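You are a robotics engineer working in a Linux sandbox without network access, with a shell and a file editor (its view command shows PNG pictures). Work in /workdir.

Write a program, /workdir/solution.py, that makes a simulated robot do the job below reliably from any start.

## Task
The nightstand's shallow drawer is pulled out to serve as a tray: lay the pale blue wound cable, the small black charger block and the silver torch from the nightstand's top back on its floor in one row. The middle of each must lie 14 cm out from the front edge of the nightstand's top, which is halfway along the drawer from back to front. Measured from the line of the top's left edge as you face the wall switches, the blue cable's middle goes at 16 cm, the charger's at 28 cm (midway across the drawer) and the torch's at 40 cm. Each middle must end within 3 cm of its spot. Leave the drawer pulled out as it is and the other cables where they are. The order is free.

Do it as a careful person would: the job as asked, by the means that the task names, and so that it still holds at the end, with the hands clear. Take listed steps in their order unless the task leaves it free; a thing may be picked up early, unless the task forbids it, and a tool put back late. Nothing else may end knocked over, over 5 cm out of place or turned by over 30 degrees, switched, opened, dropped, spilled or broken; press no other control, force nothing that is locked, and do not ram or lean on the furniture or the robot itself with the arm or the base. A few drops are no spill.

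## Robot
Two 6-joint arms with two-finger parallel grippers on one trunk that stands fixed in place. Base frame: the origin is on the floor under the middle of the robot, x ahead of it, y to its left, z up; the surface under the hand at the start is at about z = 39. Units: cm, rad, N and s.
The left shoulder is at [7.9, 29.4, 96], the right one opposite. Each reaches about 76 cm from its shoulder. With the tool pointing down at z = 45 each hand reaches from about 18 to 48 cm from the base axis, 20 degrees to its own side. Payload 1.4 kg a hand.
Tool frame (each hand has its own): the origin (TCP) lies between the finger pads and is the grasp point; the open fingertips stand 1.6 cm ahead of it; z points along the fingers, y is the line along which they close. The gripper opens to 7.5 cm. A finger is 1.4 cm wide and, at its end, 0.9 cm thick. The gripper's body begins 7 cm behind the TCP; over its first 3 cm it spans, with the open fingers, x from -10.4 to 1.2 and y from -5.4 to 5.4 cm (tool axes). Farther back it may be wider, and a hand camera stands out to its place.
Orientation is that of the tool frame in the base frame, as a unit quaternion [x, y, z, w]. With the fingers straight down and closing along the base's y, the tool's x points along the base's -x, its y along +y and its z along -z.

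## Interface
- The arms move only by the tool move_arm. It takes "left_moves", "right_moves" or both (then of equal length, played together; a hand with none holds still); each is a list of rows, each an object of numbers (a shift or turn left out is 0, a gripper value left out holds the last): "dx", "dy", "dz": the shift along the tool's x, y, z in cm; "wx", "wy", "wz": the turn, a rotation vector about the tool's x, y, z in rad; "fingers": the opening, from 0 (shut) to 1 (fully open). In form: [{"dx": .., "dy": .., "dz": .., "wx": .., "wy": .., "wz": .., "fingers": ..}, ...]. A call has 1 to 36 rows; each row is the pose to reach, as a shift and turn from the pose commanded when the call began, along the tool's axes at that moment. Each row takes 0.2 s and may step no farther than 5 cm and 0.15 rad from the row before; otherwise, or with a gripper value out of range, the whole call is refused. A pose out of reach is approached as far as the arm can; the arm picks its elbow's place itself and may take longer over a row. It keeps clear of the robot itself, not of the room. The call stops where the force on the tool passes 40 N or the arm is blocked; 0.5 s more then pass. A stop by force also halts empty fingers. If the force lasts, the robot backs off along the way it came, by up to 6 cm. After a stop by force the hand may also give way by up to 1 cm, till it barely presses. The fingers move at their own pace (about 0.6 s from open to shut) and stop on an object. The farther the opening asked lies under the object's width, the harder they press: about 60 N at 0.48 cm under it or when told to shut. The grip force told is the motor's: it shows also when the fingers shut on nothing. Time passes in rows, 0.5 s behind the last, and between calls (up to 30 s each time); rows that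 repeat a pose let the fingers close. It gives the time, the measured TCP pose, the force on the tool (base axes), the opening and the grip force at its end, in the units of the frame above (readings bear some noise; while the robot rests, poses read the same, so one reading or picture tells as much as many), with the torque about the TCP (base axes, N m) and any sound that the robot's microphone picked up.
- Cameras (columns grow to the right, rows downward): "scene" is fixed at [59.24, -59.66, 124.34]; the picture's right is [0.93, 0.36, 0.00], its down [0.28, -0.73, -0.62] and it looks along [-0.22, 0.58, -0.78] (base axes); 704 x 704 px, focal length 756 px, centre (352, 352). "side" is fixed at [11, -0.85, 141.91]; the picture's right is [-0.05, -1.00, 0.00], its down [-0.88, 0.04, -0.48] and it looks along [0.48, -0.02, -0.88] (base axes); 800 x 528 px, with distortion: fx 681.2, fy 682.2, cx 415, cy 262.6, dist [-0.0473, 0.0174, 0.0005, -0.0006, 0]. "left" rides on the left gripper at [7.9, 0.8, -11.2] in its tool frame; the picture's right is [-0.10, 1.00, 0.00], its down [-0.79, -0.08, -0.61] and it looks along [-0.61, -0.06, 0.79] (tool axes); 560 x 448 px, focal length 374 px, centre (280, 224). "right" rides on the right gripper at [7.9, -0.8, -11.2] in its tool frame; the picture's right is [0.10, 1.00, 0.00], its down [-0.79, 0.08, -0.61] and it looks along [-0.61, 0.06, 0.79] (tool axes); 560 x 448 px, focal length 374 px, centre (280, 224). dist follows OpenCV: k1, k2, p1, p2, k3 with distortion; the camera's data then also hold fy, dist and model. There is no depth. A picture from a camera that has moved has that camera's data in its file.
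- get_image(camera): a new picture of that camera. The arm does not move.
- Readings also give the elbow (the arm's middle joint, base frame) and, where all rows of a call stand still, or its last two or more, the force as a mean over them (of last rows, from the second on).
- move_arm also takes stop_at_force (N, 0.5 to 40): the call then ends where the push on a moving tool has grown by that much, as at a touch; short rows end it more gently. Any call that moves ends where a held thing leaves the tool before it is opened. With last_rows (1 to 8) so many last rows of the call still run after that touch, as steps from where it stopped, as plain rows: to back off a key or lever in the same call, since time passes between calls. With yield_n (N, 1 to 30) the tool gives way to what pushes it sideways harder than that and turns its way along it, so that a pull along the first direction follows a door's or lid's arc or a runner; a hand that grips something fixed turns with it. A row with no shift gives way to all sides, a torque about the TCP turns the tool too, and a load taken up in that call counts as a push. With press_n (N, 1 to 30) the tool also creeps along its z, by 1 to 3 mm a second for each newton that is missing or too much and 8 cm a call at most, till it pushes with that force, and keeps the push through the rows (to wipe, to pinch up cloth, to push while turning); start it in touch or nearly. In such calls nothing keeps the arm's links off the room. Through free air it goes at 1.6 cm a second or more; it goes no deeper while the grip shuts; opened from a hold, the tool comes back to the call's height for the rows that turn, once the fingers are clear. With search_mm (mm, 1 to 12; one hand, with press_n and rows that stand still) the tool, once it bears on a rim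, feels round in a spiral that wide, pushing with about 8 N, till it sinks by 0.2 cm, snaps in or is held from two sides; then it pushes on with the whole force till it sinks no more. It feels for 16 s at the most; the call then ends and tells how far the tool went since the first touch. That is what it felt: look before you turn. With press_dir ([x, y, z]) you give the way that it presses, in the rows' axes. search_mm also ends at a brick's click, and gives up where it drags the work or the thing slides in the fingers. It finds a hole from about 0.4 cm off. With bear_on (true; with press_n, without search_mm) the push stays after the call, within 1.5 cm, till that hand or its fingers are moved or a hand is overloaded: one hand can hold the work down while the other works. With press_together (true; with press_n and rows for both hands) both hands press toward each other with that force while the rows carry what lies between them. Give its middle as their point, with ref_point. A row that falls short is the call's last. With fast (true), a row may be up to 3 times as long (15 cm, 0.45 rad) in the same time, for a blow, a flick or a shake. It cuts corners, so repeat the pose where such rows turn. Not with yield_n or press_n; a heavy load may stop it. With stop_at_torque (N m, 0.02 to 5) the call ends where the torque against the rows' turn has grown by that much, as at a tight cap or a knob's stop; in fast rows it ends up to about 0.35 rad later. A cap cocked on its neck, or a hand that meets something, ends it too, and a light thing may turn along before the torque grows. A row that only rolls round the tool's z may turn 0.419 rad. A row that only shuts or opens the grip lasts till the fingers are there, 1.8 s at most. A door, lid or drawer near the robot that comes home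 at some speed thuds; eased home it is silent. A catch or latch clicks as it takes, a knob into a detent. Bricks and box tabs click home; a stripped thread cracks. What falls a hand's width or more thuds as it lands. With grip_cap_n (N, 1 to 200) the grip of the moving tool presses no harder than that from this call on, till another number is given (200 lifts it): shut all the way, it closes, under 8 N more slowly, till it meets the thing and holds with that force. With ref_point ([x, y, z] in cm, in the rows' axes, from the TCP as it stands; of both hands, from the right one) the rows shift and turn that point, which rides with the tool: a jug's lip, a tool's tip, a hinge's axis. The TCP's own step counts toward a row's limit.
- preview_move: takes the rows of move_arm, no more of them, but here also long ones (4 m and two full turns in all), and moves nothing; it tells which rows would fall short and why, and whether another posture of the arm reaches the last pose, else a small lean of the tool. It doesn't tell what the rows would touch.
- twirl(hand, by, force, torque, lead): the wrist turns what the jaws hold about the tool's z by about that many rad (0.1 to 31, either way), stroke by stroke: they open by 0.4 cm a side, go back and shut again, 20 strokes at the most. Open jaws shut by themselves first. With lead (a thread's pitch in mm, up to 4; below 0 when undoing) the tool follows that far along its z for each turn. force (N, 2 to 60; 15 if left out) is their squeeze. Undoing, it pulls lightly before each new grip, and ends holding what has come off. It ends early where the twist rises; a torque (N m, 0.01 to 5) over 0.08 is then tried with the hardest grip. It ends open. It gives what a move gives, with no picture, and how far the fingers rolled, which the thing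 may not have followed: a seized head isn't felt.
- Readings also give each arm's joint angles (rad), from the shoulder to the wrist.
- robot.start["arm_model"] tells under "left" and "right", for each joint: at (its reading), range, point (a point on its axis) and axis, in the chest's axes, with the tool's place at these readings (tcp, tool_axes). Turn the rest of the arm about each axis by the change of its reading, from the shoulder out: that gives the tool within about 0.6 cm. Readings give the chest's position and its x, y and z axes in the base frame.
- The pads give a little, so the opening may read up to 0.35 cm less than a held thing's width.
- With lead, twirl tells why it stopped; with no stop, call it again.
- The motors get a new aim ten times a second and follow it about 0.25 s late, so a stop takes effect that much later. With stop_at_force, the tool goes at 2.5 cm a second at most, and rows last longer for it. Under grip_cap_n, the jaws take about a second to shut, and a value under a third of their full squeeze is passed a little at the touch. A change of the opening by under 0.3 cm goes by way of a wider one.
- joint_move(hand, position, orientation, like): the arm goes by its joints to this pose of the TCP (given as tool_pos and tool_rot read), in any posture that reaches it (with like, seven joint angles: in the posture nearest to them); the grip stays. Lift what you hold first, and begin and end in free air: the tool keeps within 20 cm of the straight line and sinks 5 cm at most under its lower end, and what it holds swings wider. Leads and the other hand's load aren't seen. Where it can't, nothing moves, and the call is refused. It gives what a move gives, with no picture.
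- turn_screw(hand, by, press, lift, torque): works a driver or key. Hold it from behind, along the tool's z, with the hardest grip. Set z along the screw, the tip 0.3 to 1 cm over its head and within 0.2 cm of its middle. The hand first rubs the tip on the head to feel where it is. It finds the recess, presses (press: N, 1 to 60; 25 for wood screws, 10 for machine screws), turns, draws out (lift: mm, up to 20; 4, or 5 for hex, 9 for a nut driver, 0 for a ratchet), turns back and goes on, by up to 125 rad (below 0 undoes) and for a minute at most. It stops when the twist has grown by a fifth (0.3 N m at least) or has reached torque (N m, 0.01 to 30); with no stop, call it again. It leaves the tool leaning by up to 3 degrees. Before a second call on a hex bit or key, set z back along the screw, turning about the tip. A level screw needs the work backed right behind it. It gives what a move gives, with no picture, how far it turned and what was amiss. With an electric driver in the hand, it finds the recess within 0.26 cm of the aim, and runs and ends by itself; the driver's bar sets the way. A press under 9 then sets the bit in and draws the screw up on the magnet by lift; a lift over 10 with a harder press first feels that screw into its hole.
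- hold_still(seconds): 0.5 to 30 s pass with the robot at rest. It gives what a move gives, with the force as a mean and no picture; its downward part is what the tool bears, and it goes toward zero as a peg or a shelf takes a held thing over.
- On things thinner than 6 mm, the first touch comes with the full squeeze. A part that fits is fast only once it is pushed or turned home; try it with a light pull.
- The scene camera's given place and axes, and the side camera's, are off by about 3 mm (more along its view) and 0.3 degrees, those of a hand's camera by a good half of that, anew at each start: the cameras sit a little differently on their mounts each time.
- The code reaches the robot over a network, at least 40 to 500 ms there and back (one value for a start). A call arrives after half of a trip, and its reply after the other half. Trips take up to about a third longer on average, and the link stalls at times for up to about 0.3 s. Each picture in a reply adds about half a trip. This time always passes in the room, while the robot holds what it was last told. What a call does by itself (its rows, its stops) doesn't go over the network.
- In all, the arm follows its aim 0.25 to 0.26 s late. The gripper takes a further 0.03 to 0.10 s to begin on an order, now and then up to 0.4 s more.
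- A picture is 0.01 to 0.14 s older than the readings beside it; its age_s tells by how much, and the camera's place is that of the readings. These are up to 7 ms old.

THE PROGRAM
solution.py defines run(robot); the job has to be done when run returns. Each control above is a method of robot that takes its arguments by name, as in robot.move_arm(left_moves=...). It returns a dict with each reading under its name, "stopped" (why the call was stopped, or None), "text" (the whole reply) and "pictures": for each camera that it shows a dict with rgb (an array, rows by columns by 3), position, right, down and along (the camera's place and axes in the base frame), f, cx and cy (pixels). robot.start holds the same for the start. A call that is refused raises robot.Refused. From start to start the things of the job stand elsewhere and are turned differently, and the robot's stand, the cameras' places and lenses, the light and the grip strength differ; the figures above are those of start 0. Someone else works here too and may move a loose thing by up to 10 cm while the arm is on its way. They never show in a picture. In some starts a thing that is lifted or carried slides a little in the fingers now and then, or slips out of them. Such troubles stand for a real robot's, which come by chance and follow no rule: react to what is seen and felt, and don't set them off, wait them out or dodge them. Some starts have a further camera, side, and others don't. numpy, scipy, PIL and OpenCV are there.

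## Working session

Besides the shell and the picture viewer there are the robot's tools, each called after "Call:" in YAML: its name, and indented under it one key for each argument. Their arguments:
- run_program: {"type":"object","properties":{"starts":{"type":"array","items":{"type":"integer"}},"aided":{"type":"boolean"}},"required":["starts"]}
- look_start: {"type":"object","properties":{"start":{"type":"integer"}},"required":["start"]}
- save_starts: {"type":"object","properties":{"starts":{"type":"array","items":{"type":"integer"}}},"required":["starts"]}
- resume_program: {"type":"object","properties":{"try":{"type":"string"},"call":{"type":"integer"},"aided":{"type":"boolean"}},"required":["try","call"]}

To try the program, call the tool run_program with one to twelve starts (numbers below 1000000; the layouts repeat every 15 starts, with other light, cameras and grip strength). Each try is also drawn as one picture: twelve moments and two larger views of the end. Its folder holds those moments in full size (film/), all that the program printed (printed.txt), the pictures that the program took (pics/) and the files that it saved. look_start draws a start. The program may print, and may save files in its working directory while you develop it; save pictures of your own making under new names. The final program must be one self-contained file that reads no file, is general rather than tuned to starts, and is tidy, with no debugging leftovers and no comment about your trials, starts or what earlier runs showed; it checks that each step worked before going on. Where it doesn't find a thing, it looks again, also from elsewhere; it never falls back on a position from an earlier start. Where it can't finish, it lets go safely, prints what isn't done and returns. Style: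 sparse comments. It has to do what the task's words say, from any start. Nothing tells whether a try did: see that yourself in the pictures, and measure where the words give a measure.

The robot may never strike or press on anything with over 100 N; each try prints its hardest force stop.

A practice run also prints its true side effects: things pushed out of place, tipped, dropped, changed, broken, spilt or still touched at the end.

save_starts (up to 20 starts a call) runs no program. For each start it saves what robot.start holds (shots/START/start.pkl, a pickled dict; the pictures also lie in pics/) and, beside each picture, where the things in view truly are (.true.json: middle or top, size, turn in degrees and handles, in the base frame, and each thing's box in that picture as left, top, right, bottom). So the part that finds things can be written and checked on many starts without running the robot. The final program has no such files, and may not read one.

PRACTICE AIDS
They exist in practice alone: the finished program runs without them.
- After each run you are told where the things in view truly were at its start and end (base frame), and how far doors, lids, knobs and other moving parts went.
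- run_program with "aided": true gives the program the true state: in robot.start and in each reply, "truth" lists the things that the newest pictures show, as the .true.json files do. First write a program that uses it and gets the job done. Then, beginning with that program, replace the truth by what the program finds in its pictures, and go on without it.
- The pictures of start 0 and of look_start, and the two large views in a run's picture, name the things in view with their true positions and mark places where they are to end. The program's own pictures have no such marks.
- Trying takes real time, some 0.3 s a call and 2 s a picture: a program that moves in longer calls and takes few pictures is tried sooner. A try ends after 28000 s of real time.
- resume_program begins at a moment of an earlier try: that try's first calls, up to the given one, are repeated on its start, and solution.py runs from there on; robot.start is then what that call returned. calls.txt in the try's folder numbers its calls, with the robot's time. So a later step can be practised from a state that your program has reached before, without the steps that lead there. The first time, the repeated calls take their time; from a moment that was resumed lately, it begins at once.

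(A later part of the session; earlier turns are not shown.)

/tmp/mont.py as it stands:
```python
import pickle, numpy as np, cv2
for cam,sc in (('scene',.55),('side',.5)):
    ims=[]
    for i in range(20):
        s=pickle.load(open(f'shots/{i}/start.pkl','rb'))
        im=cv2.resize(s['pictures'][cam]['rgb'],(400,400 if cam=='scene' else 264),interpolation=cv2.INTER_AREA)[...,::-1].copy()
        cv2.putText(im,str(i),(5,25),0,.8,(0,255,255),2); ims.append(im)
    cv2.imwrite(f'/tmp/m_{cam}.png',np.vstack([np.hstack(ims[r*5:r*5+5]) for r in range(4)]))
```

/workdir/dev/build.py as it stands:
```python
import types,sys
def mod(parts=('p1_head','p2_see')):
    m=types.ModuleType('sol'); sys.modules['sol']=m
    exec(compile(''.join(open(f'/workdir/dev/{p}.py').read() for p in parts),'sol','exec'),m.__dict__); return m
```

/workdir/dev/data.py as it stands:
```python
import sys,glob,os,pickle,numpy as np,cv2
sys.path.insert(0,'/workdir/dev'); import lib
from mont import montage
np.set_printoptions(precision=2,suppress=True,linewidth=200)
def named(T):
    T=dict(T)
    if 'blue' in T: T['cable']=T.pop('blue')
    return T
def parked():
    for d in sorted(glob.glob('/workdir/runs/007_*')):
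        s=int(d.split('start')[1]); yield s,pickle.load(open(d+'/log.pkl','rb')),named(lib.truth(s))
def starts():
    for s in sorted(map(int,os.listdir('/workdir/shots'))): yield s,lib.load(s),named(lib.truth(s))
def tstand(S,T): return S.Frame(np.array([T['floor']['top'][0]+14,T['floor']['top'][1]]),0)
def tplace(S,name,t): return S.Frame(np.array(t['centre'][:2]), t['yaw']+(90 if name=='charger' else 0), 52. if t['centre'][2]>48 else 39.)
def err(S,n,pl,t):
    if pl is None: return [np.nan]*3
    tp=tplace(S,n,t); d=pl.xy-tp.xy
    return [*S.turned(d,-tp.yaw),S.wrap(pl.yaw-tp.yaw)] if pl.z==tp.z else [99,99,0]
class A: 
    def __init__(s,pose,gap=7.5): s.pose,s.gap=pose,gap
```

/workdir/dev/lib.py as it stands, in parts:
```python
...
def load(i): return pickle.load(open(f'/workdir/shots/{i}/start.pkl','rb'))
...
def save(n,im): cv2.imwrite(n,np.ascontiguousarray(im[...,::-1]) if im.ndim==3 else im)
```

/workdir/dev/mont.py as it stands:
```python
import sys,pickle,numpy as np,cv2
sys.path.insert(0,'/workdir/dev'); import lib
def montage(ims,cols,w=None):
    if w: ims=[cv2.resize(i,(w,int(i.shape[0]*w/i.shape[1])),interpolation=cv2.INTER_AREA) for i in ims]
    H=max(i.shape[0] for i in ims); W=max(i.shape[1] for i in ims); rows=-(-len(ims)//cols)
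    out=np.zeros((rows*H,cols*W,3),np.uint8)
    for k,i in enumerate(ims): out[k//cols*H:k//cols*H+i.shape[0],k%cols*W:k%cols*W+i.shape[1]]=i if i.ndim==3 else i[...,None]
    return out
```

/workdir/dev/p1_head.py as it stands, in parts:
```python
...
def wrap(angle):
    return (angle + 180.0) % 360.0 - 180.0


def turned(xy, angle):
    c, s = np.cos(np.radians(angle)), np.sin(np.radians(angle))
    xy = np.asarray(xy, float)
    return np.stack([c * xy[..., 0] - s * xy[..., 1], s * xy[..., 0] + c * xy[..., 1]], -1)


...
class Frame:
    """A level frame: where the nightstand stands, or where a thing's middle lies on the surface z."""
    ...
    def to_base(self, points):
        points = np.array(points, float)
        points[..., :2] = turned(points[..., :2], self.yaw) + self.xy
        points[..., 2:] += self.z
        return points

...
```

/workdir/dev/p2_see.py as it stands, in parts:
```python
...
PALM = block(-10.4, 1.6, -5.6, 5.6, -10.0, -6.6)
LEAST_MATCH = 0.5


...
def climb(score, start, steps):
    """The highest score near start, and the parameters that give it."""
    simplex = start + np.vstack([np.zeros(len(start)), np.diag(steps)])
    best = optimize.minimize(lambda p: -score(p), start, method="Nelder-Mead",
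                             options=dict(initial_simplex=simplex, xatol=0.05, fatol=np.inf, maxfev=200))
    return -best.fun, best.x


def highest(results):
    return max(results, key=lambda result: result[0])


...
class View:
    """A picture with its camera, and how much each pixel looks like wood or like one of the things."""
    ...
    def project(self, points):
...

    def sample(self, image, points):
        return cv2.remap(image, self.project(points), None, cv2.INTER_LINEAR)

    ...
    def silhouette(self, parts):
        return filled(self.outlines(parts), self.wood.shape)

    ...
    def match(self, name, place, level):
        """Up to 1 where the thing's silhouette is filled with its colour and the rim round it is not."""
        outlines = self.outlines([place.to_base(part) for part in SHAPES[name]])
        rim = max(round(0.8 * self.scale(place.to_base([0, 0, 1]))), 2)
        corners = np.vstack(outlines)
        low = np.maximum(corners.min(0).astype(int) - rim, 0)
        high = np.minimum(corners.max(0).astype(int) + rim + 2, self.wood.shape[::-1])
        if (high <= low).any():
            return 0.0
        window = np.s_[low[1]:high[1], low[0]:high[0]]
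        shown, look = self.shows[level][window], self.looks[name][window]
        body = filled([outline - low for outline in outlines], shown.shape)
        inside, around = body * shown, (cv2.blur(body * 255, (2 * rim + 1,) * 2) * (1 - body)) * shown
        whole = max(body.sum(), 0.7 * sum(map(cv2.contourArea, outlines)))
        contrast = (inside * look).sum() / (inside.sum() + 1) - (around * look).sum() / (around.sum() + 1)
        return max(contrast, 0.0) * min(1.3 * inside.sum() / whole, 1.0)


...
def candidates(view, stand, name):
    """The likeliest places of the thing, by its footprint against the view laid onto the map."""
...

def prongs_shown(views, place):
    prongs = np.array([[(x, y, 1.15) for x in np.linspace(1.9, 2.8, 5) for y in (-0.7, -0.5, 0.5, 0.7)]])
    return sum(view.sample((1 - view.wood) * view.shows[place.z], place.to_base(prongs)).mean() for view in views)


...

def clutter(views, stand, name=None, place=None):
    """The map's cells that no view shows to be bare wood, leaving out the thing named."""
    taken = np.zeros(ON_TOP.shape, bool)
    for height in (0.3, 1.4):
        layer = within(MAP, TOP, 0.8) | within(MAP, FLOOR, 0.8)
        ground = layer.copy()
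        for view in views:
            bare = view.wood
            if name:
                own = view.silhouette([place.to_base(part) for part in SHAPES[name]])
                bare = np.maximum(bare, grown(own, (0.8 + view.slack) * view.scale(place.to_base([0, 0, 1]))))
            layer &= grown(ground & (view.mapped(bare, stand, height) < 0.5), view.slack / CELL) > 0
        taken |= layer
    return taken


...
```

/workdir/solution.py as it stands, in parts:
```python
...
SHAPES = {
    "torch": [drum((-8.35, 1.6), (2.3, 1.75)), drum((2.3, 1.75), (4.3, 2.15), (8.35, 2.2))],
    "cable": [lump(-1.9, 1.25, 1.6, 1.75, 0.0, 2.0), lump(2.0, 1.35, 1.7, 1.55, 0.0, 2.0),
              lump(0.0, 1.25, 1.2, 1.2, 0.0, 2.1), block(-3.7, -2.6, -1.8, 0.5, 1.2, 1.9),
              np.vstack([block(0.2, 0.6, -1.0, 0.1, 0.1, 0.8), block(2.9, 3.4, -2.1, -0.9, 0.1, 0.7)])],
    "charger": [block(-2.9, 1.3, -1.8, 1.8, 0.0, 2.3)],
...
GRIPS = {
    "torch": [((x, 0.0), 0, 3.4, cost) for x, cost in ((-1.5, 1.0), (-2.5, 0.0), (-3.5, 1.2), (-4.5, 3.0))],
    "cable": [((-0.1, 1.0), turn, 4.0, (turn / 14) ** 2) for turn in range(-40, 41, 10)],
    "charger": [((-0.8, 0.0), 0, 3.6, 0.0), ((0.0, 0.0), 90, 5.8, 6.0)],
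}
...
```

```bash
cd /workdir/dev; python - <<'E'
s=open('p2_see.py').read()
a=s.index("def prongs_shown"); b=s.index("def clutter(")
s=s[:a]+'''def half_turns(name, place, step):
    """The place, and the same turned on the spot by that step again and again."""
    pivot = np.vstack(SHAPES[name])[:, :2].mean(0)
    return [Frame(place.to_base(pivot) - turned(pivot, place.yaw + turn), place.yaw + turn, place.z)
            for turn in range(0, 360, step)]


def find_thing(views, stand, name):
    """Where the thing lies and how well the best view shows it there."""
    def matches(p, level):
        return [view.match(name, Frame(p[:2], 10 * p[2], level), level) for view in views]

    guesses = [guess for view in views for guess in candidates(view, stand, name)]
    results = [(*climb(lambda p: sum(matches(p, start.z)), np.r_[start.xy, start.yaw / 10], [0.6, 0.6, 1.0]), start.z)
               for guess in guesses for start in half_turns(name, guess, 90 if name == "charger" else 180)]
    if not results:
        return None, 0.0
    _, p, level = highest(results)
    return Frame(p[:2], wrap(10 * p[2]), level), max(matches(p, level))


def sight(view, name, place):
    """Where a hand's camera sees the thing that is expected at the place, or None if it is not near there."""
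    def shifted(p, start):
        return Frame(start.xy + p[:2], start.yaw + 10 * p[2], start.z + p[3])

    def score(p, start):
        doubt = (p[:2] @ p[:2]) / 1.5**2 + (p[2] / 2) ** 2 + (p[3] / 0.5) ** 2
        return view.match(name, shifted(p, start), start.z) - 0.012 * doubt

    grid = [np.array([x, y, 0, 0]) for x in np.arange(-3, 3.1, 1.5) for y in np.arange(-3, 3.1, 1.5)]
    results = []
    for k, start in enumerate(half_turns(name, place, 180)):
        value, p = climb(lambda p: score(p, start), max(grid, key=lambda p: score(p, start)), [0.6, 0.6, 0.8, 0.4])
        results.append((value - 0.06 * k, shifted(p, start)))
    sight.debug = [r[0] for r in results]
    value, seen = highest(results)
    return seen if value > 0.4 else None


'''+s[b:]
s=s.replace('''        return max(contrast, 0.0) * min(''','''        if name == "charger":
            contrast += 0.1 * self.sample(1 - self.wood[window], place.to_base(PRONGS), low).mean()
        return max(contrast, 0.0) * min(''')
s=s.replace('''    def sample(self, image, points):
        return cv2.remap(image, self.project(points), None, cv2.INTER_LINEAR)''','''    def sample(self, image, points, corner=(0, 0)):
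        return cv2.remap(image, self.project(points) - np.float32(corner), None, cv2.INTER_LINEAR)''')
s=s.replace("LEAST_MATCH = 0.5\n","PRONGS = np.array([[(x, y, 1.15) for x in (1.8, 2.1, 2.4, 2.7) for y in (-0.7, -0.55, 0.55, 0.7)]])\n")
open('p2_see.py','w').write(s)
E
cat > t_hov.py <<'E'
from data import *
import build,time; S=build.mod(); ims=[]
for s in (3,6,14):
    L=pickle.load(open(f'/workdir/runs/004_start{s}/log.pkl','rb'))
    for k,e in enumerate(L):
        if e['tag']!='hover': continue
        row=f"{s} {e['name'][:5]} {e['cam'][0]} hd/tilt {e['poses'][e['cam']][3:5].round()}"
        for f in L[k:k+2]:
            if f['tag'] not in ('hover','down'): continue
            n=f['name']; pose=f['poses'][f['cam']]; v=S.View(f['pic'],A(pose,f['gaps'][f['cam']])); tp=tplace(S,n,f['truth'][n]); t=time.time()
            pl=S.sight(v,n,tp)
            if pl is None: row+=f" | None {np.array(S.sight.debug)}"; pl=tp
            else: row+=f" | {S.turned(pl.xy-tp.xy,-pose[3])} z {pl.z-tp.z:.1f} yaw {S.wrap(pl.yaw-tp.yaw):.0f} {np.array(S.sight.debug)}"
            im=f['pic']['rgb'].copy(); cs,_=cv2.findContours(v.silhouette([pl.to_base(p) for p in S.SHAPES[n]]),cv2.RETR_LIST,cv2.CHAIN_APPROX_NONE); cv2.drawContours(im,cs,-1,(0,255,0),1)
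            if f['tag']=='hover': ims.append(im[:300,100:480])
        if k+2<len(L) and L[k+2]['tag']=='shut':
            n=e['name']; a,b=(tplace(S,n,x['truth'][n]) for x in L[k+1:k+3]); g=S.GRIPS[n][1 if n=='torch' else 0][0]; p1,p2=(x['poses'][e['cam']] for x in L[k+1:k+3])
            row+=f" | lateral app-true {S.turned(p2[:2]-b.to_base(g),-pose[3])[1]:.1f}"
        print(row)
print(time.time()-t)
lib.save('/tmp/a.png',montage(ims,6,330))
E
python t_hov.py
```

```text
3 torch r hd/tilt [ 0. 45.] | [2.02 0.21] z 0.3 yaw 1 [0.8  0.49] | [ 1.09 -0.34] z 0.4 yaw -3 [0.64 0.56] | lateral app-true 0.4
3 torch r hd/tilt [39.  6.] | [1.61 0.97] z -0.4 yaw 2 [0.65 0.44] | [1.96 0.87] z -0.3 yaw 0 [0.65 0.49] | lateral app-true 1.0
3 cable l hd/tilt [28.  5.] | [-0.25 -0.83] z 0.2 yaw -3 [0.69 0.39] | [-0.43 -0.66] z 0.3 yaw -3 [0.71 0.42] | lateral app-true -0.7
3 charg l hd/tilt [-0. 15.] | [ 0.32 -0.64] z -0.4 yaw 0 [0.92 0.83] | [ 0.46 -0.31] z -0.4 yaw 6 [0.89 0.78] | lateral app-true -0.2
6 torch r hd/tilt [ 0. 40.] | [ 0.78 -0.31] z -0.3 yaw -1 [0.82 0.44]
6 torch r hd/tilt [ 1. 50.] | [ 1.9  -0.25] z -0.1 yaw -1 [0.79 0.43] | [ 1.35 -0.24] z 0.2 yaw -1 [0.62 0.46] | lateral app-true -0.2
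6 torch r hd/tilt [45.  0.] | [0.68 0.3 ] z -0.3 yaw 1 [0.59 0.39] | [1.05 0.33] z -0.7 yaw 1 [0.58 0.38] | lateral app-true 0.4
6 cable l hd/tilt [-14.  30.] | [-0.08 -0.75] z 0.8 yaw 0 [0.69 0.42] | [ 0.25 -0.78] z 0.3 yaw -1 [0.66 0.59] | lateral app-true -0.8
6 cable l hd/tilt [-126.    5.] | [1.51 0.36] z 0.2 yaw -3 [0.63 0.35] | [1.7  0.19] z 0.0 yaw -1 [0.6  0.34] | lateral app-true 0.4
6 cable l hd/tilt [-14.  15.] | [ 0.41 -1.9 ] z 0.2 yaw -1 [0.6  0.38] | [ 0.11 -1.82] z 0.1 yaw 11 [0.55 0.41] | lateral app-true -1.4
6 cable l hd/tilt [-6. 15.] | [ 0.08 -1.89] z 0.5 yaw -1 [0.61 0.4 ] | [-0.14 -1.76] z 0.1 yaw 10 [0.56 0.4 ] | lateral app-true -1.4
6 charg l hd/tilt [-0. 30.] | [ 0.82 -1.8 ] z 0.1 yaw 1 [0.92 0.84] | [ 0.86 -2.01] z 0.1 yaw 1 [0.89 0.82] | lateral app-true -1.4
6 charg l hd/tilt [-50.  26.] | [ 2.6  -2.03] z -0.6 yaw -0 [0.7  0.57] | [ 2.06 -2.04] z 0.2 yaw 2 [0.68 0.56] | lateral app-true -1.6
6 charg r hd/tilt [-54.   5.] | [-0.26  0.16] z -0.5 yaw -0 [0.83 0.69] | [-0.14  0.29] z -0.7 yaw 0 [0.81 0.66] | lateral app-true 0.1
14 torch r hd/tilt [-0. 40.] | [ 1.1  -0.04] z 0.5 yaw 3 [0.84 0.51] | [0.93 0.1 ] z 0.6 yaw 3 [0.64 0.55] | lateral app-true 0.2
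14 torch r hd/tilt [37. 16.] | [1.29 0.14] z -0.2 yaw 6 [0.61 0.45] | [2.12 0.54] z -0.3 yaw 5 [0.61 0.44] | lateral app-true 0.6
14 torch r hd/tilt [44.  6.] | [0.85 0.25] z -0.1 yaw 6 [0.62 0.43] | [2.01 0.53] z -0.5 yaw 4 [0.65 0.47] | lateral app-true 0.2
14 cable l hd/tilt [-72.  25.] | [1.5  0.05] z 0.1 yaw 2 [0.62 0.44] | [1.35 0.02] z 0.1 yaw 4 [0.61 0.45] | lateral app-true -0.9
14 cable l hd/tilt [91. -0.] | [-0.28 -1.04] z 0.1 yaw 7 [0.53 0.38] | [-0.25 -0.76] z 0.5 yaw 6 [0.51 0.37] | lateral app-true 0.6
14 cable l hd/tilt [20. 40.] | [ 0.14 -1.23] z 0.9 yaw 4 [0.67 0.43] | [ 0.82 -0.79] z 0.7 yaw 2 [0.63 0.52] | lateral app-true -0.6
14 cable l hd/tilt [50. 20.] | [-0.74 -1.32] z 0.0 yaw 2 [0.67 0.32] | [-0.53 -0.96] z -0.1 yaw 1 [0.61 0.37] | lateral app-true -0.7
14 charg l hd/tilt [ 0. 40.] | [ 1.54 -1.74] z 0.6 yaw 6 [0.84 0.74] | [ 0.9  -1.38] z 1.1 yaw 3 [0.83 0.77] | lateral app-true -1.0
14 charg l hd/tilt [-57.  31.] | [ 2.94 -1.37] z 0.1 yaw -1 [0.66 0.53] | [ 2.34 -1.58] z 0.7 yaw 5 [0.47 0.32] | lateral app-true -1.2
14 charg l hd/tilt [-52.  31.] | [ 3.55 -1.82] z -0.2 yaw 4 [0.7  0.55] | [ 3.72 -1.94] z 0.3 yaw 19 [0.51 0.37] | lateral app-true -1.3
14 charg l hd/tilt [-55.  26.] | [ 3.31 -1.55] z -0.4 yaw 2 [0.75 0.62] | [ 2.91 -1.25] z 0.2 yaw 8 [0.69 0.57]
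0.08602786064147949
```

View /tmp/a.png

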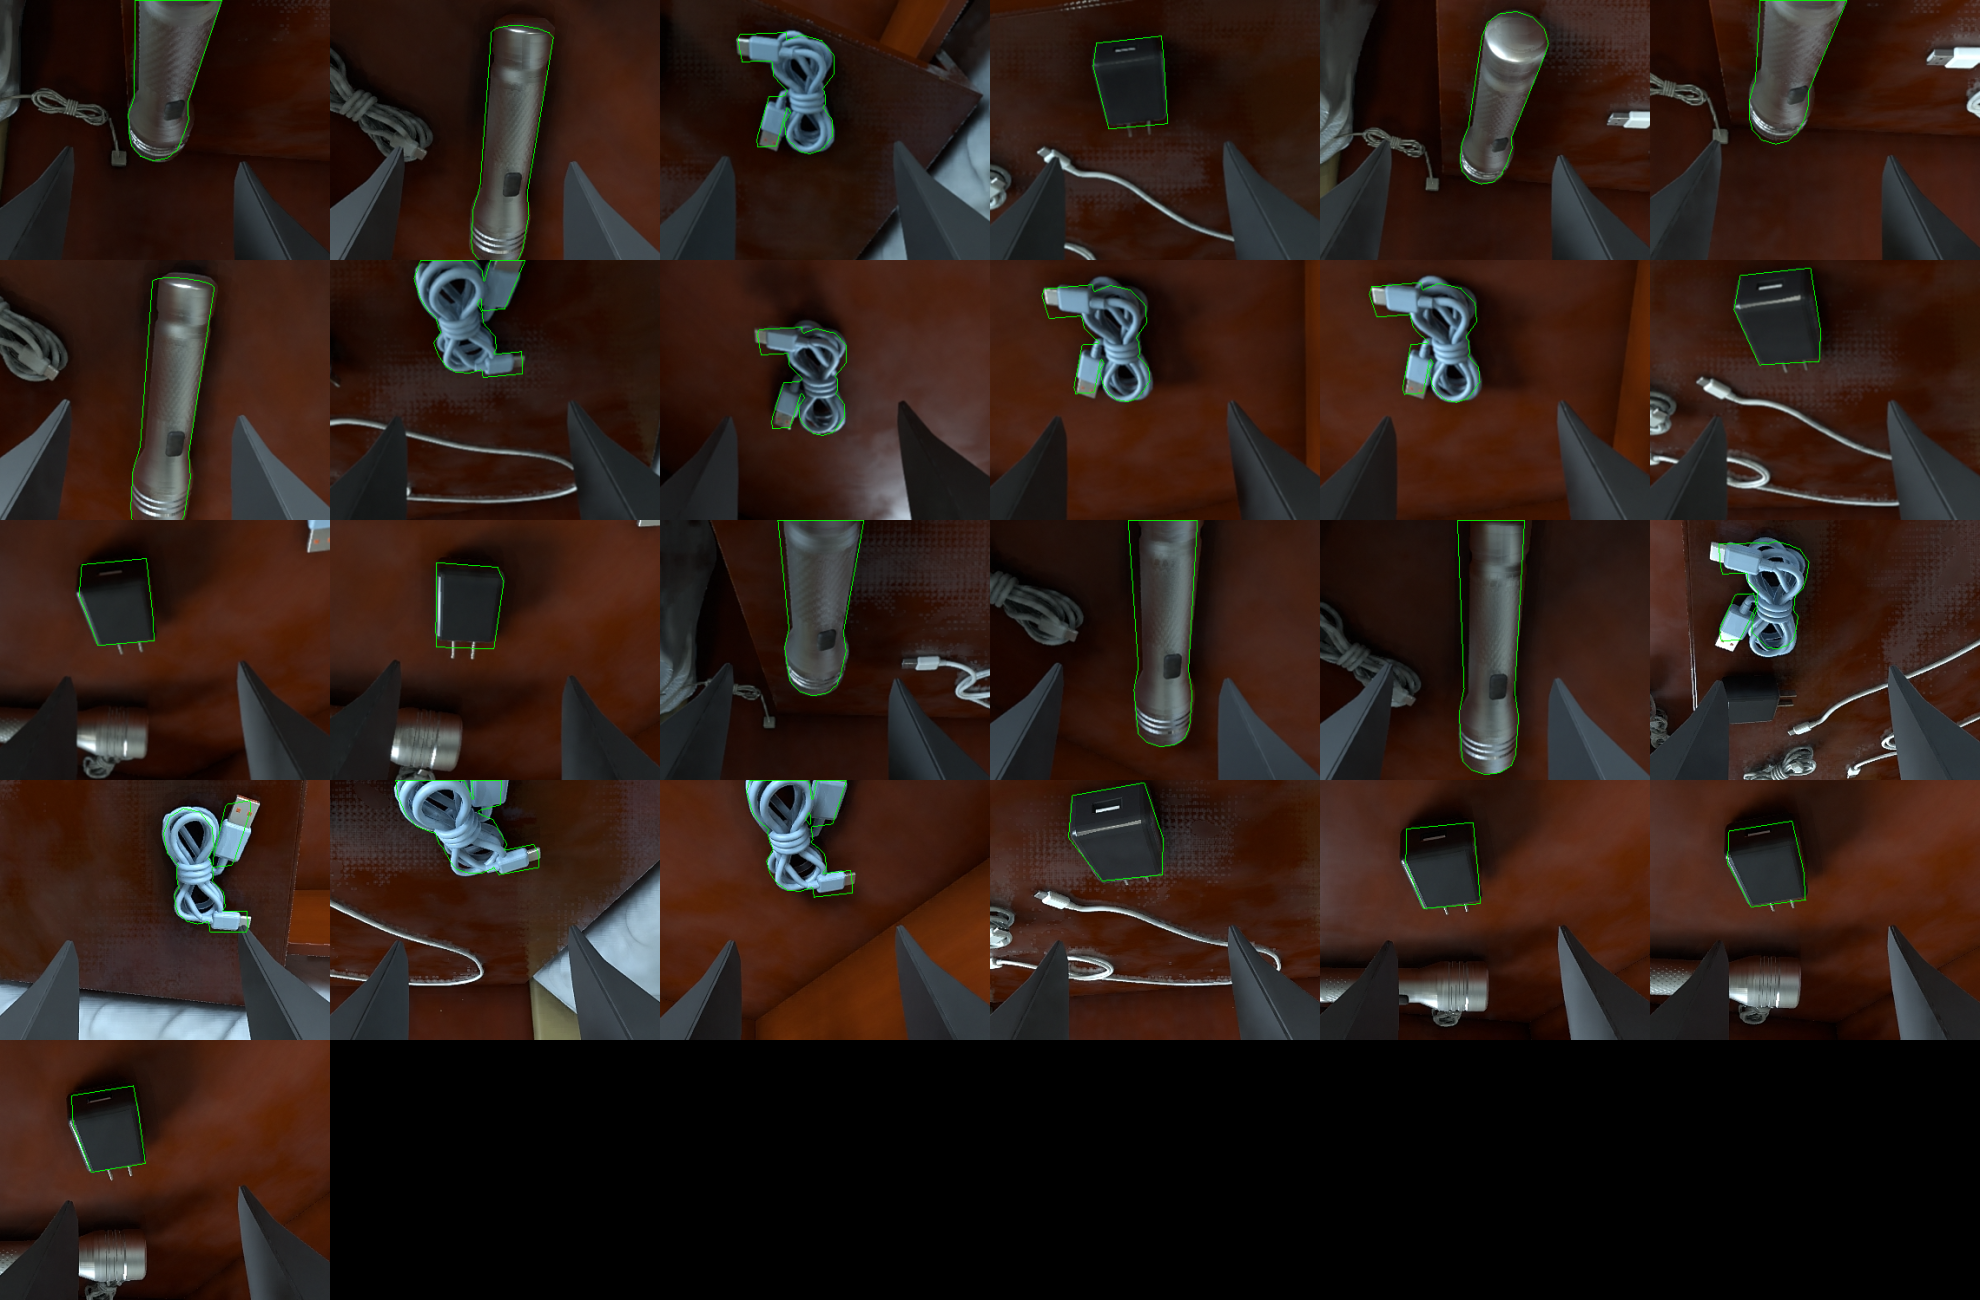

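```bash
cd /workdir; ls; ls dev runs | head -100; cat dev/p1_head.py
```

```text
dev
pics
runs
shots
solution.py
start0
dev:
aided_tail.py
build.py
col.py
collect_tail.py
data.py
hand.py
herr.py
lib.py
mont.py
p1_head.py
p2_see.py
p3_arm.py
shp.py
stereo.py
t_al.py
t_dim.py
t_find.py
t_hov.py
t_ov.py
t_stand.py
t_stat.py
tplan.py
wf.py

runs:
002_start0
003_start0
003_start14
003_start3
004_start14
004_start3
004_start6
007_start1001
007_start1004
007_start1005
007_start1006
007_start1008
007_start1010
007_start1012
007_start1013
007_start1015
007_start1017
007_start1018
007_start731004
"""Lays the blue cable, the charger and the torch in a row in the nightstand's open drawer."""
import itertools
from dataclasses import dataclass

import cv2
import numpy as np
from scipy import ndimage, optimize
from scipy.spatial.transform import Rotation

# Lengths are in cm, angles in degrees.
# Nightstand frame: origin under the middle of the top's front edge, x to the wall, y to the left.
TOP_Z, FLOOR_Z = 52.0, 39.0
TOP = (0.0, 43.0, -28.0, 28.0)
FLOOR = (-28.2, 0.0, -23.55, 23.55)
PANEL = (-30.0, -28.2, -25.3, 25.3)
LEFT_SIDE = (-28.2, 0.0, 23.55, 25.0)
RIGHT_SIDE = (-28.2, 0.0, -25.0, -23.55)
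PANEL_Z, SIDE_Z = 49.6, 48.2
SOLIDS = [(TOP, TOP_Z), (FLOOR, FLOOR_Z), (PANEL, PANEL_Z), (LEFT_SIDE, SIDE_Z), (RIGHT_SIDE, SIDE_Z),
          ((43.0, 99.0, -99.0, 99.0), 199.0),   # wall
          ((-99.0, 43.0, 31.0, 99.0), 59.0),    # left bed
          ((-99.0, 43.0, -99.0, -38.0), 58.0)]  # right bed
CLUTTER_HEIGHT = 2.8

ROW_OUT = 14.0
FROM_LEFT = {"torch": 40.0, "cable": 16.0, "charger": 28.0}
TOLERANCE = 3.0
GOOD_ENOUGH = 1.5

HANDS = ("left", "right")
ARM_AXIS = {"left": np.array([6.0, 30.0]), "right": np.array([6.0, -30.0])}
SHOULDER_OUT, SHOULDER_Z = 2.0, 96.0
UPPER_ARM, FOREARM, WRIST_LINK = 26.4, 25.23, 7.4
WRIST_IN_TOOL = np.array([-4.4, 0.0, -16.63])
FULL_GAP = 7.5
FINGERS_DOWN = Rotation.from_quat([0, 1, 0, 0])
CARRY_Z = 58.5
HOVER = 6.0


def wrap(angle):
    return (angle + 180.0) % 360.0 - 180.0


def turned(xy, angle):
    c, s = np.cos(np.radians(angle)), np.sin(np.radians(angle))
    xy = np.asarray(xy, float)
    return np.stack([c * xy[..., 0] - s * xy[..., 1], s * xy[..., 0] + c * xy[..., 1]], -1)


@dataclass
class Frame:
    """A level frame: where the nightstand stands, or where a thing's middle lies on the surface z."""
    xy: np.ndarray
    yaw: float
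    z: float = 0.0

    def to_base(self, points):
        points = np.array(points, float)
        points[..., :2] = turned(points[..., :2], self.yaw) + self.xy
        points[..., 2:] += self.z
        return points

    def from_base(self, points):
        points = np.array(points, float)
        points[..., :2] = turned(points[..., :2] - self.xy, -self.yaw)
        points[..., 2:] -= self.z
        return points


def block(x0, x1, y0, y1, z0, z1):
    return np.array(list(itertools.product((x0, x1), (y0, y1), (z0, z1))), float)


def drum(*sections):
    """A round body along x, from (x, radius) sections that each rest on the surface."""
    a = np.radians(np.arange(0, 360, 30))
    return np.vstack([np.c_[np.full(len(a), x), r * np.cos(a), r + r * np.sin(a)] for x, r in sections])


def lump(x, y, rx, ry, z0, z1):
    a = np.radians(np.arange(0, 360, 36))
    rings = ((0.7, z0), (1.0, (z0 + z1) / 2), (0.7, z1))
    return np.vstack([np.c_[x + k * rx * np.cos(a), y + k * ry * np.sin(a), np.full(len(a), z)] for k, z in rings])


# Convex parts of each thing, about its middle, with x along its length.
SHAPES = {
    "torch": [drum((-8.35, 1.6), (2.3, 1.75)), drum((2.3, 1.75), (4.3, 2.15), (8.35, 2.2))],
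    "cable": [lump(-1.9, 1.25, 1.6, 1.75, 0.0, 2.0), lump(2.0, 1.35, 1.7, 1.55, 0.0, 2.0),
              lump(0.0, 1.25, 1.2, 1.2, 0.0, 2.1), block(-3.7, -2.6, -1.8, 0.5, 1.2, 1.9),
              np.vstack([block(0.2, 0.6, -1.0, 0.1, 0.1, 0.8), block(2.9, 3.4, -2.1, -0.9, 0.1, 0.7)])],
    "charger": [block(-2.9, 1.3, -1.8, 1.8, 0.0, 2.3)],
}
# Ways to hold each thing: the point gripped, the hand's turn from the thing's x, the width there, a cost.
GRIPS = {
    "torch": [((x, 0.0), 0, 3.4, cost) for x, cost in ((-1.5, 1.0), (-2.5, 0.0), (-3.5, 1.2), (-4.5, 3.0))],
    "cable": [((-0.1, 1.0), turn, 4.0, (turn / 14) ** 2) for turn in range(-40, 41, 10)],
    "charger": [((-0.8, 0.0), 0, 3.6, 0.0), ((0.0, 0.0), 90, 5.8, 6.0)],
}


# A tool pose is (x, y, z, heading, tilt, lean): fingers down, then leaned about the heading,
# tilted toward it, and closing across it.
def rotation(pose):
    angles = np.asarray(pose, float)[..., 3:] * (1, -1, 1)
    return Rotation.from_euler("ZYX", angles, degrees=True) * FINGERS_DOWN


def raised(pose, height):
    return pose + np.array([0, 0, height, 0, 0, 0])


def reach_margin(hand, poses):
    """How far inside the arm's limits the poses lie, in cm or a like measure of angle."""
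    axes = rotation(poses).as_matrix()
    wrist = poses[:, :3] + axes @ WRIST_IN_TOOL
    out = wrist[:, :2] - ARM_AXIS[hand]
    radius = np.linalg.norm(out, axis=1)
    out = np.c_[out / radius[:, None], np.zeros(len(poses))]
    across = np.cross([0, 0, 1], out)
    pitch = np.arctan2(axes[:, 2, 2], (axes[:, :, 2] * out).sum(1))
    link = out * np.cos(pitch)[:, None] + np.outer(np.sin(pitch), [0, 0, 1])
    roll = np.arccos(np.clip((np.cross(across, link) * axes[:, :, 0]).sum(1), -1, 1))
    r = radius - SHOULDER_OUT - WRIST_LINK * np.cos(pitch)
    z = wrist[:, 2] - SHOULDER_Z - WRIST_LINK * np.sin(pitch)
    span, slope = np.hypot(r, z), np.arctan2(z, r)
    upper = slope + np.arccos(np.clip((UPPER_ARM**2 + span**2 - FOREARM**2) / (2 * UPPER_ARM * span), -1, 1))
    fore = slope - np.arccos(np.clip((FOREARM**2 + span**2 - UPPER_ARM**2) / (2 * FOREARM * span), -1, 1))
    bend = fore - pitch
    return np.min([51.3 - span, 15 * (upper + 0.488), 10 * (2.05 - roll),
                   10 * (1.77 - bend), 10 * (bend + 1.29)], axis=0)


def twist(hand, poses):
    out = poses[..., :2] - ARM_AXIS[hand]
    return wrap(poses[..., 3] - np.degrees(np.arctan2(out[..., 1], out[..., 0])))


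def tip_depth(poses, gap):
    """How far the lowest corner of the fingertips lies under the TCP."""
    up = np.abs(rotation(poses).as_matrix()[..., 2, :])
    return 0.7 * up[..., 0] + (gap / 2 + 0.9) * up[..., 1] + 1.6 * up[..., 2]


def hand_balls(gap):
    """Balls (x, y, z, radius) in the tool frame that cover the fingers, the body and the camera."""
    finger = [(0.3, 0.45, 0.8, 0.5), (-0.6, 0.45, 0.6, 0.5), (0.2, 0.5, -1.0, 0.6), (-2.3, 0.5, -1.0, 0.6),
              (0.2, 0.7, -3.5, 0.8), (-4.6, 0.7, -3.2, 0.8), (-7.2, 0.8, -4.8, 0.8), (-9.7, 0.8, -5.6, 0.8)]
    balls = [(x, side * (gap / 2 + y), z, r) for x, y, z, r in finger for side in (1, -1)]
    balls += [(x, y, z, 1.0) for x in (0.3, -4.6, -9.5) for y in (-4.5, 0, 4.5) for z in (-7.8, -10)]
    balls += [(8.3, -0.8, -12, 1.7), (8.3, 0.8, -12, 1.7), (4.5, 0, -12.2, 1.2), (-4.4, 0, -16.6, 4.0)]
    return np.array(balls)


CELL = 0.25
MAP_X, MAP_Y = np.arange(-32, 45, CELL), np.arange(-30, 30, CELL)
MAP = np.stack(np.meshgrid(MAP_X, MAP_Y, indexing="ij"), -1)
ON_TOP = MAP[..., 0] > 0


def within(xy, rectangle, margin=0.0):
    x0, x1, y0, y1 = rectangle
    x, y = xy[..., 0], xy[..., 1]
    return (x > x0 + margin) & (x < x1 - margin) & (y > y0 + margin) & (y < y1 - margin)


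def cells(xy):
    return (np.clip(np.rint((xy[..., 0] - MAP_X[0]) / CELL).astype(int), 0, len(MAP_X) - 1),
            np.clip(np.rint((xy[..., 1] - MAP_Y[0]) / CELL).astype(int), 0, len(MAP_Y) - 1))


def footprint(stand, name, place):
    mask = np.zeros((len(MAP_X), len(MAP_Y)), np.uint8)
    for part in SHAPES[name]:
        i, j = cells(stand.from_base(place.to_base(part)))
        cv2.fillConvexPoly(mask, cv2.convexHull(np.c_[j, i].astype(np.int32)), 1)
    return mask > 0


def spot(stand, name):
    return stand.to_base([-ROW_OUT, TOP[3] - FROM_LEFT[name]])


class Room:
    """Distances to the furniture and to the loose things that lie on it."""

    def __init__(self, stand, clutter):
        self.stand = stand
        self.to_clutter = ndimage.distance_transform_edt(~clutter) * CELL

    def distance(self, points):
        p = self.stand.from_base(points)
        x, y, z = p[..., 0], p[..., 1], p[..., 2]
        above = z - np.where(x > 0, TOP_Z, FLOOR_Z) - CLUTTER_HEIGHT
        nearest = np.hypot(self.to_clutter[cells(p)], np.maximum(above, 0))
        for (x0, x1, y0, y1), height in SOLIDS:
            gaps = np.stack([np.maximum(x0 - x, x - x1), np.maximum(y0 - y, y - y1), z - height])
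            nearest = np.minimum(nearest, np.linalg.norm(np.maximum(gaps, 0), axis=0) + np.minimum(gaps.max(0), 0))
        return nearest

    def crowding(self, poses, gap):
        """How much of the clearance that the hand's pose errors call for is missing."""
        balls = hand_balls(gap)
        centres = np.einsum("nij,kj->nki", rotation(poses).as_matrix(), balls[:, :3]) + poses[:, None, :3]
        centres[..., 2] += balls[:, 2] > 0  # the fingertips are meant to come down to the surface
        wanted = 0.6 + 0.11 * np.hypot(balls[:, 0], balls[:, 2])
        return np.maximum(wanted + balls[:, 3] - self.distance(centres), 0).max(1)

    def squeeze(self, outlines):
        """How far outlines on the drawer's floor come within a finger's width of walls and things."""
        p = self.stand.from_base(outlines)
        x, y = p[..., 0], p[..., 1]
        free = np.min([self.to_clutter[cells(p)], x - FLOOR[0], FLOOR[1] - x, y - FLOOR[2], FLOOR[3] - y], axis=0)
        return np.maximum(2.0 - free.min(1), 0)


@dataclass
class Grasp:
    hand: str
    pose: np.ndarray
    gap: float
    width: float
    cost: float


def grasps(room, name, place):
    """Reachable ways to take the thing, best first."""
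    found = []
    slants = np.array(list(itertools.product(range(-15, 51, 5), range(-21, 22, 7))), float)
    for (point, turn, width, cost), flip, hand in itertools.product(GRIPS[name], (0, 180), HANDS):
        for gap in sorted({min(width + spare, FULL_GAP) for spare in (1.6, 2.4, 3.2)}):
            poses = np.c_[np.tile([*place.to_base(point), 0, wrap(place.yaw + turn + flip)], (len(slants), 1)), slants]
            poses[:, 2] = place.z + 0.25 + tip_depth(poses, gap)
            margin = np.minimum(reach_margin(hand, poses), reach_margin(hand, raised(poses, HOVER)))
            poses, margin = poses[margin > 0.2], margin[margin > 0.2]
            if not len(poses):
                continue
            crowding = room.crowding(poses, gap)
            costs = (cost + (poses[:, 4] / 20) ** 2 + (poses[:, 5] / 8) ** 2 + 2 * np.maximum(1.2 - margin, 0)
                     + (twist(hand, poses) / 90) ** 2 + 8 * crowding + 1.2 * (width + 3.2 - gap))
            found += [Grasp(hand, poses[i], gap, width, costs[i]) for i in np.argsort(costs)[:3] if crowding[i] < 1.3]
    return sorted(found, key=lambda grasp: grasp.cost)


def best_release(room, name, place, grasp):
    """The cost and tool pose that lay the thing, held so, on its spot or else as near as there is room."""
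    steps = (0, 0.7, -0.7, 2, -2, 4, -4, 6, -6)
    options = np.array(list(itertools.product(steps, steps, range(-180, 180, 10))), float)
    middles, turns = spot(room.stand, name) + options[:, :2], options[:, 2]
    poses = np.tile(raised(grasp.pose, FLOOR_Z - place.z), (len(options), 1))
    poses[:, :2] = middles + turned(grasp.pose[:2] - place.xy, turns)
    poses[:, 3] = wrap(poses[:, 3] + turns)
    margin = np.minimum(reach_margin(grasp.hand, poses),
                        reach_margin(grasp.hand, raised(poses, CARRY_Z - FLOOR_Z - 2)))
    keep = margin > 0.3
    if not keep.any():
        return np.inf, None
    poses, middles, turns, margin = poses[keep], middles[keep], turns[keep], margin[keep]
    hull = cv2.convexHull(np.vstack(SHAPES[name])[:, :2].astype(np.float32))[:, 0]
    outline = np.vstack([hull, (hull + np.roll(hull, 1, axis=0)) / 2])
    outlines = middles[:, None] + turned(outline[None], (place.yaw + turns)[:, None])
    squeeze = room.squeeze(outlines)
    crowding = room.crowding(poses, grasp.gap)
    off = np.linalg.norm(options[keep, :2], axis=1)
    askew = np.sin(np.radians(place.yaw + turns - room.stand.yaw)) ** 2
    row_cost = 2 * off + (14.0 if name == "torch" else 1.0) * askew
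    detour_cost = (5 if place.z == TOP_Z else 12) + 0.3 * off + askew
    costs = (np.where(off < 1.2, row_cost, detour_cost) + 12 * crowding + 4 * squeeze
             + 2 * np.maximum(1.2 - margin, 0) + (twist(grasp.hand, poses) / 90) ** 2 + np.abs(turns) / 120)
    costs[(crowding > 1.2) | (squeeze > 1.7)] = np.inf
    return costs.min(), poses[costs.argmin()]


def plan(room, name, place):
    best, least = None, np.inf
    for grasp in grasps(room, name, place)[:25]:
        if grasp.cost >= least:
            break
        cost, release = best_release(room, name, place, grasp)
        if grasp.cost + cost < least:
            best, least = (grasp, release), grasp.cost + cost
    return best
```

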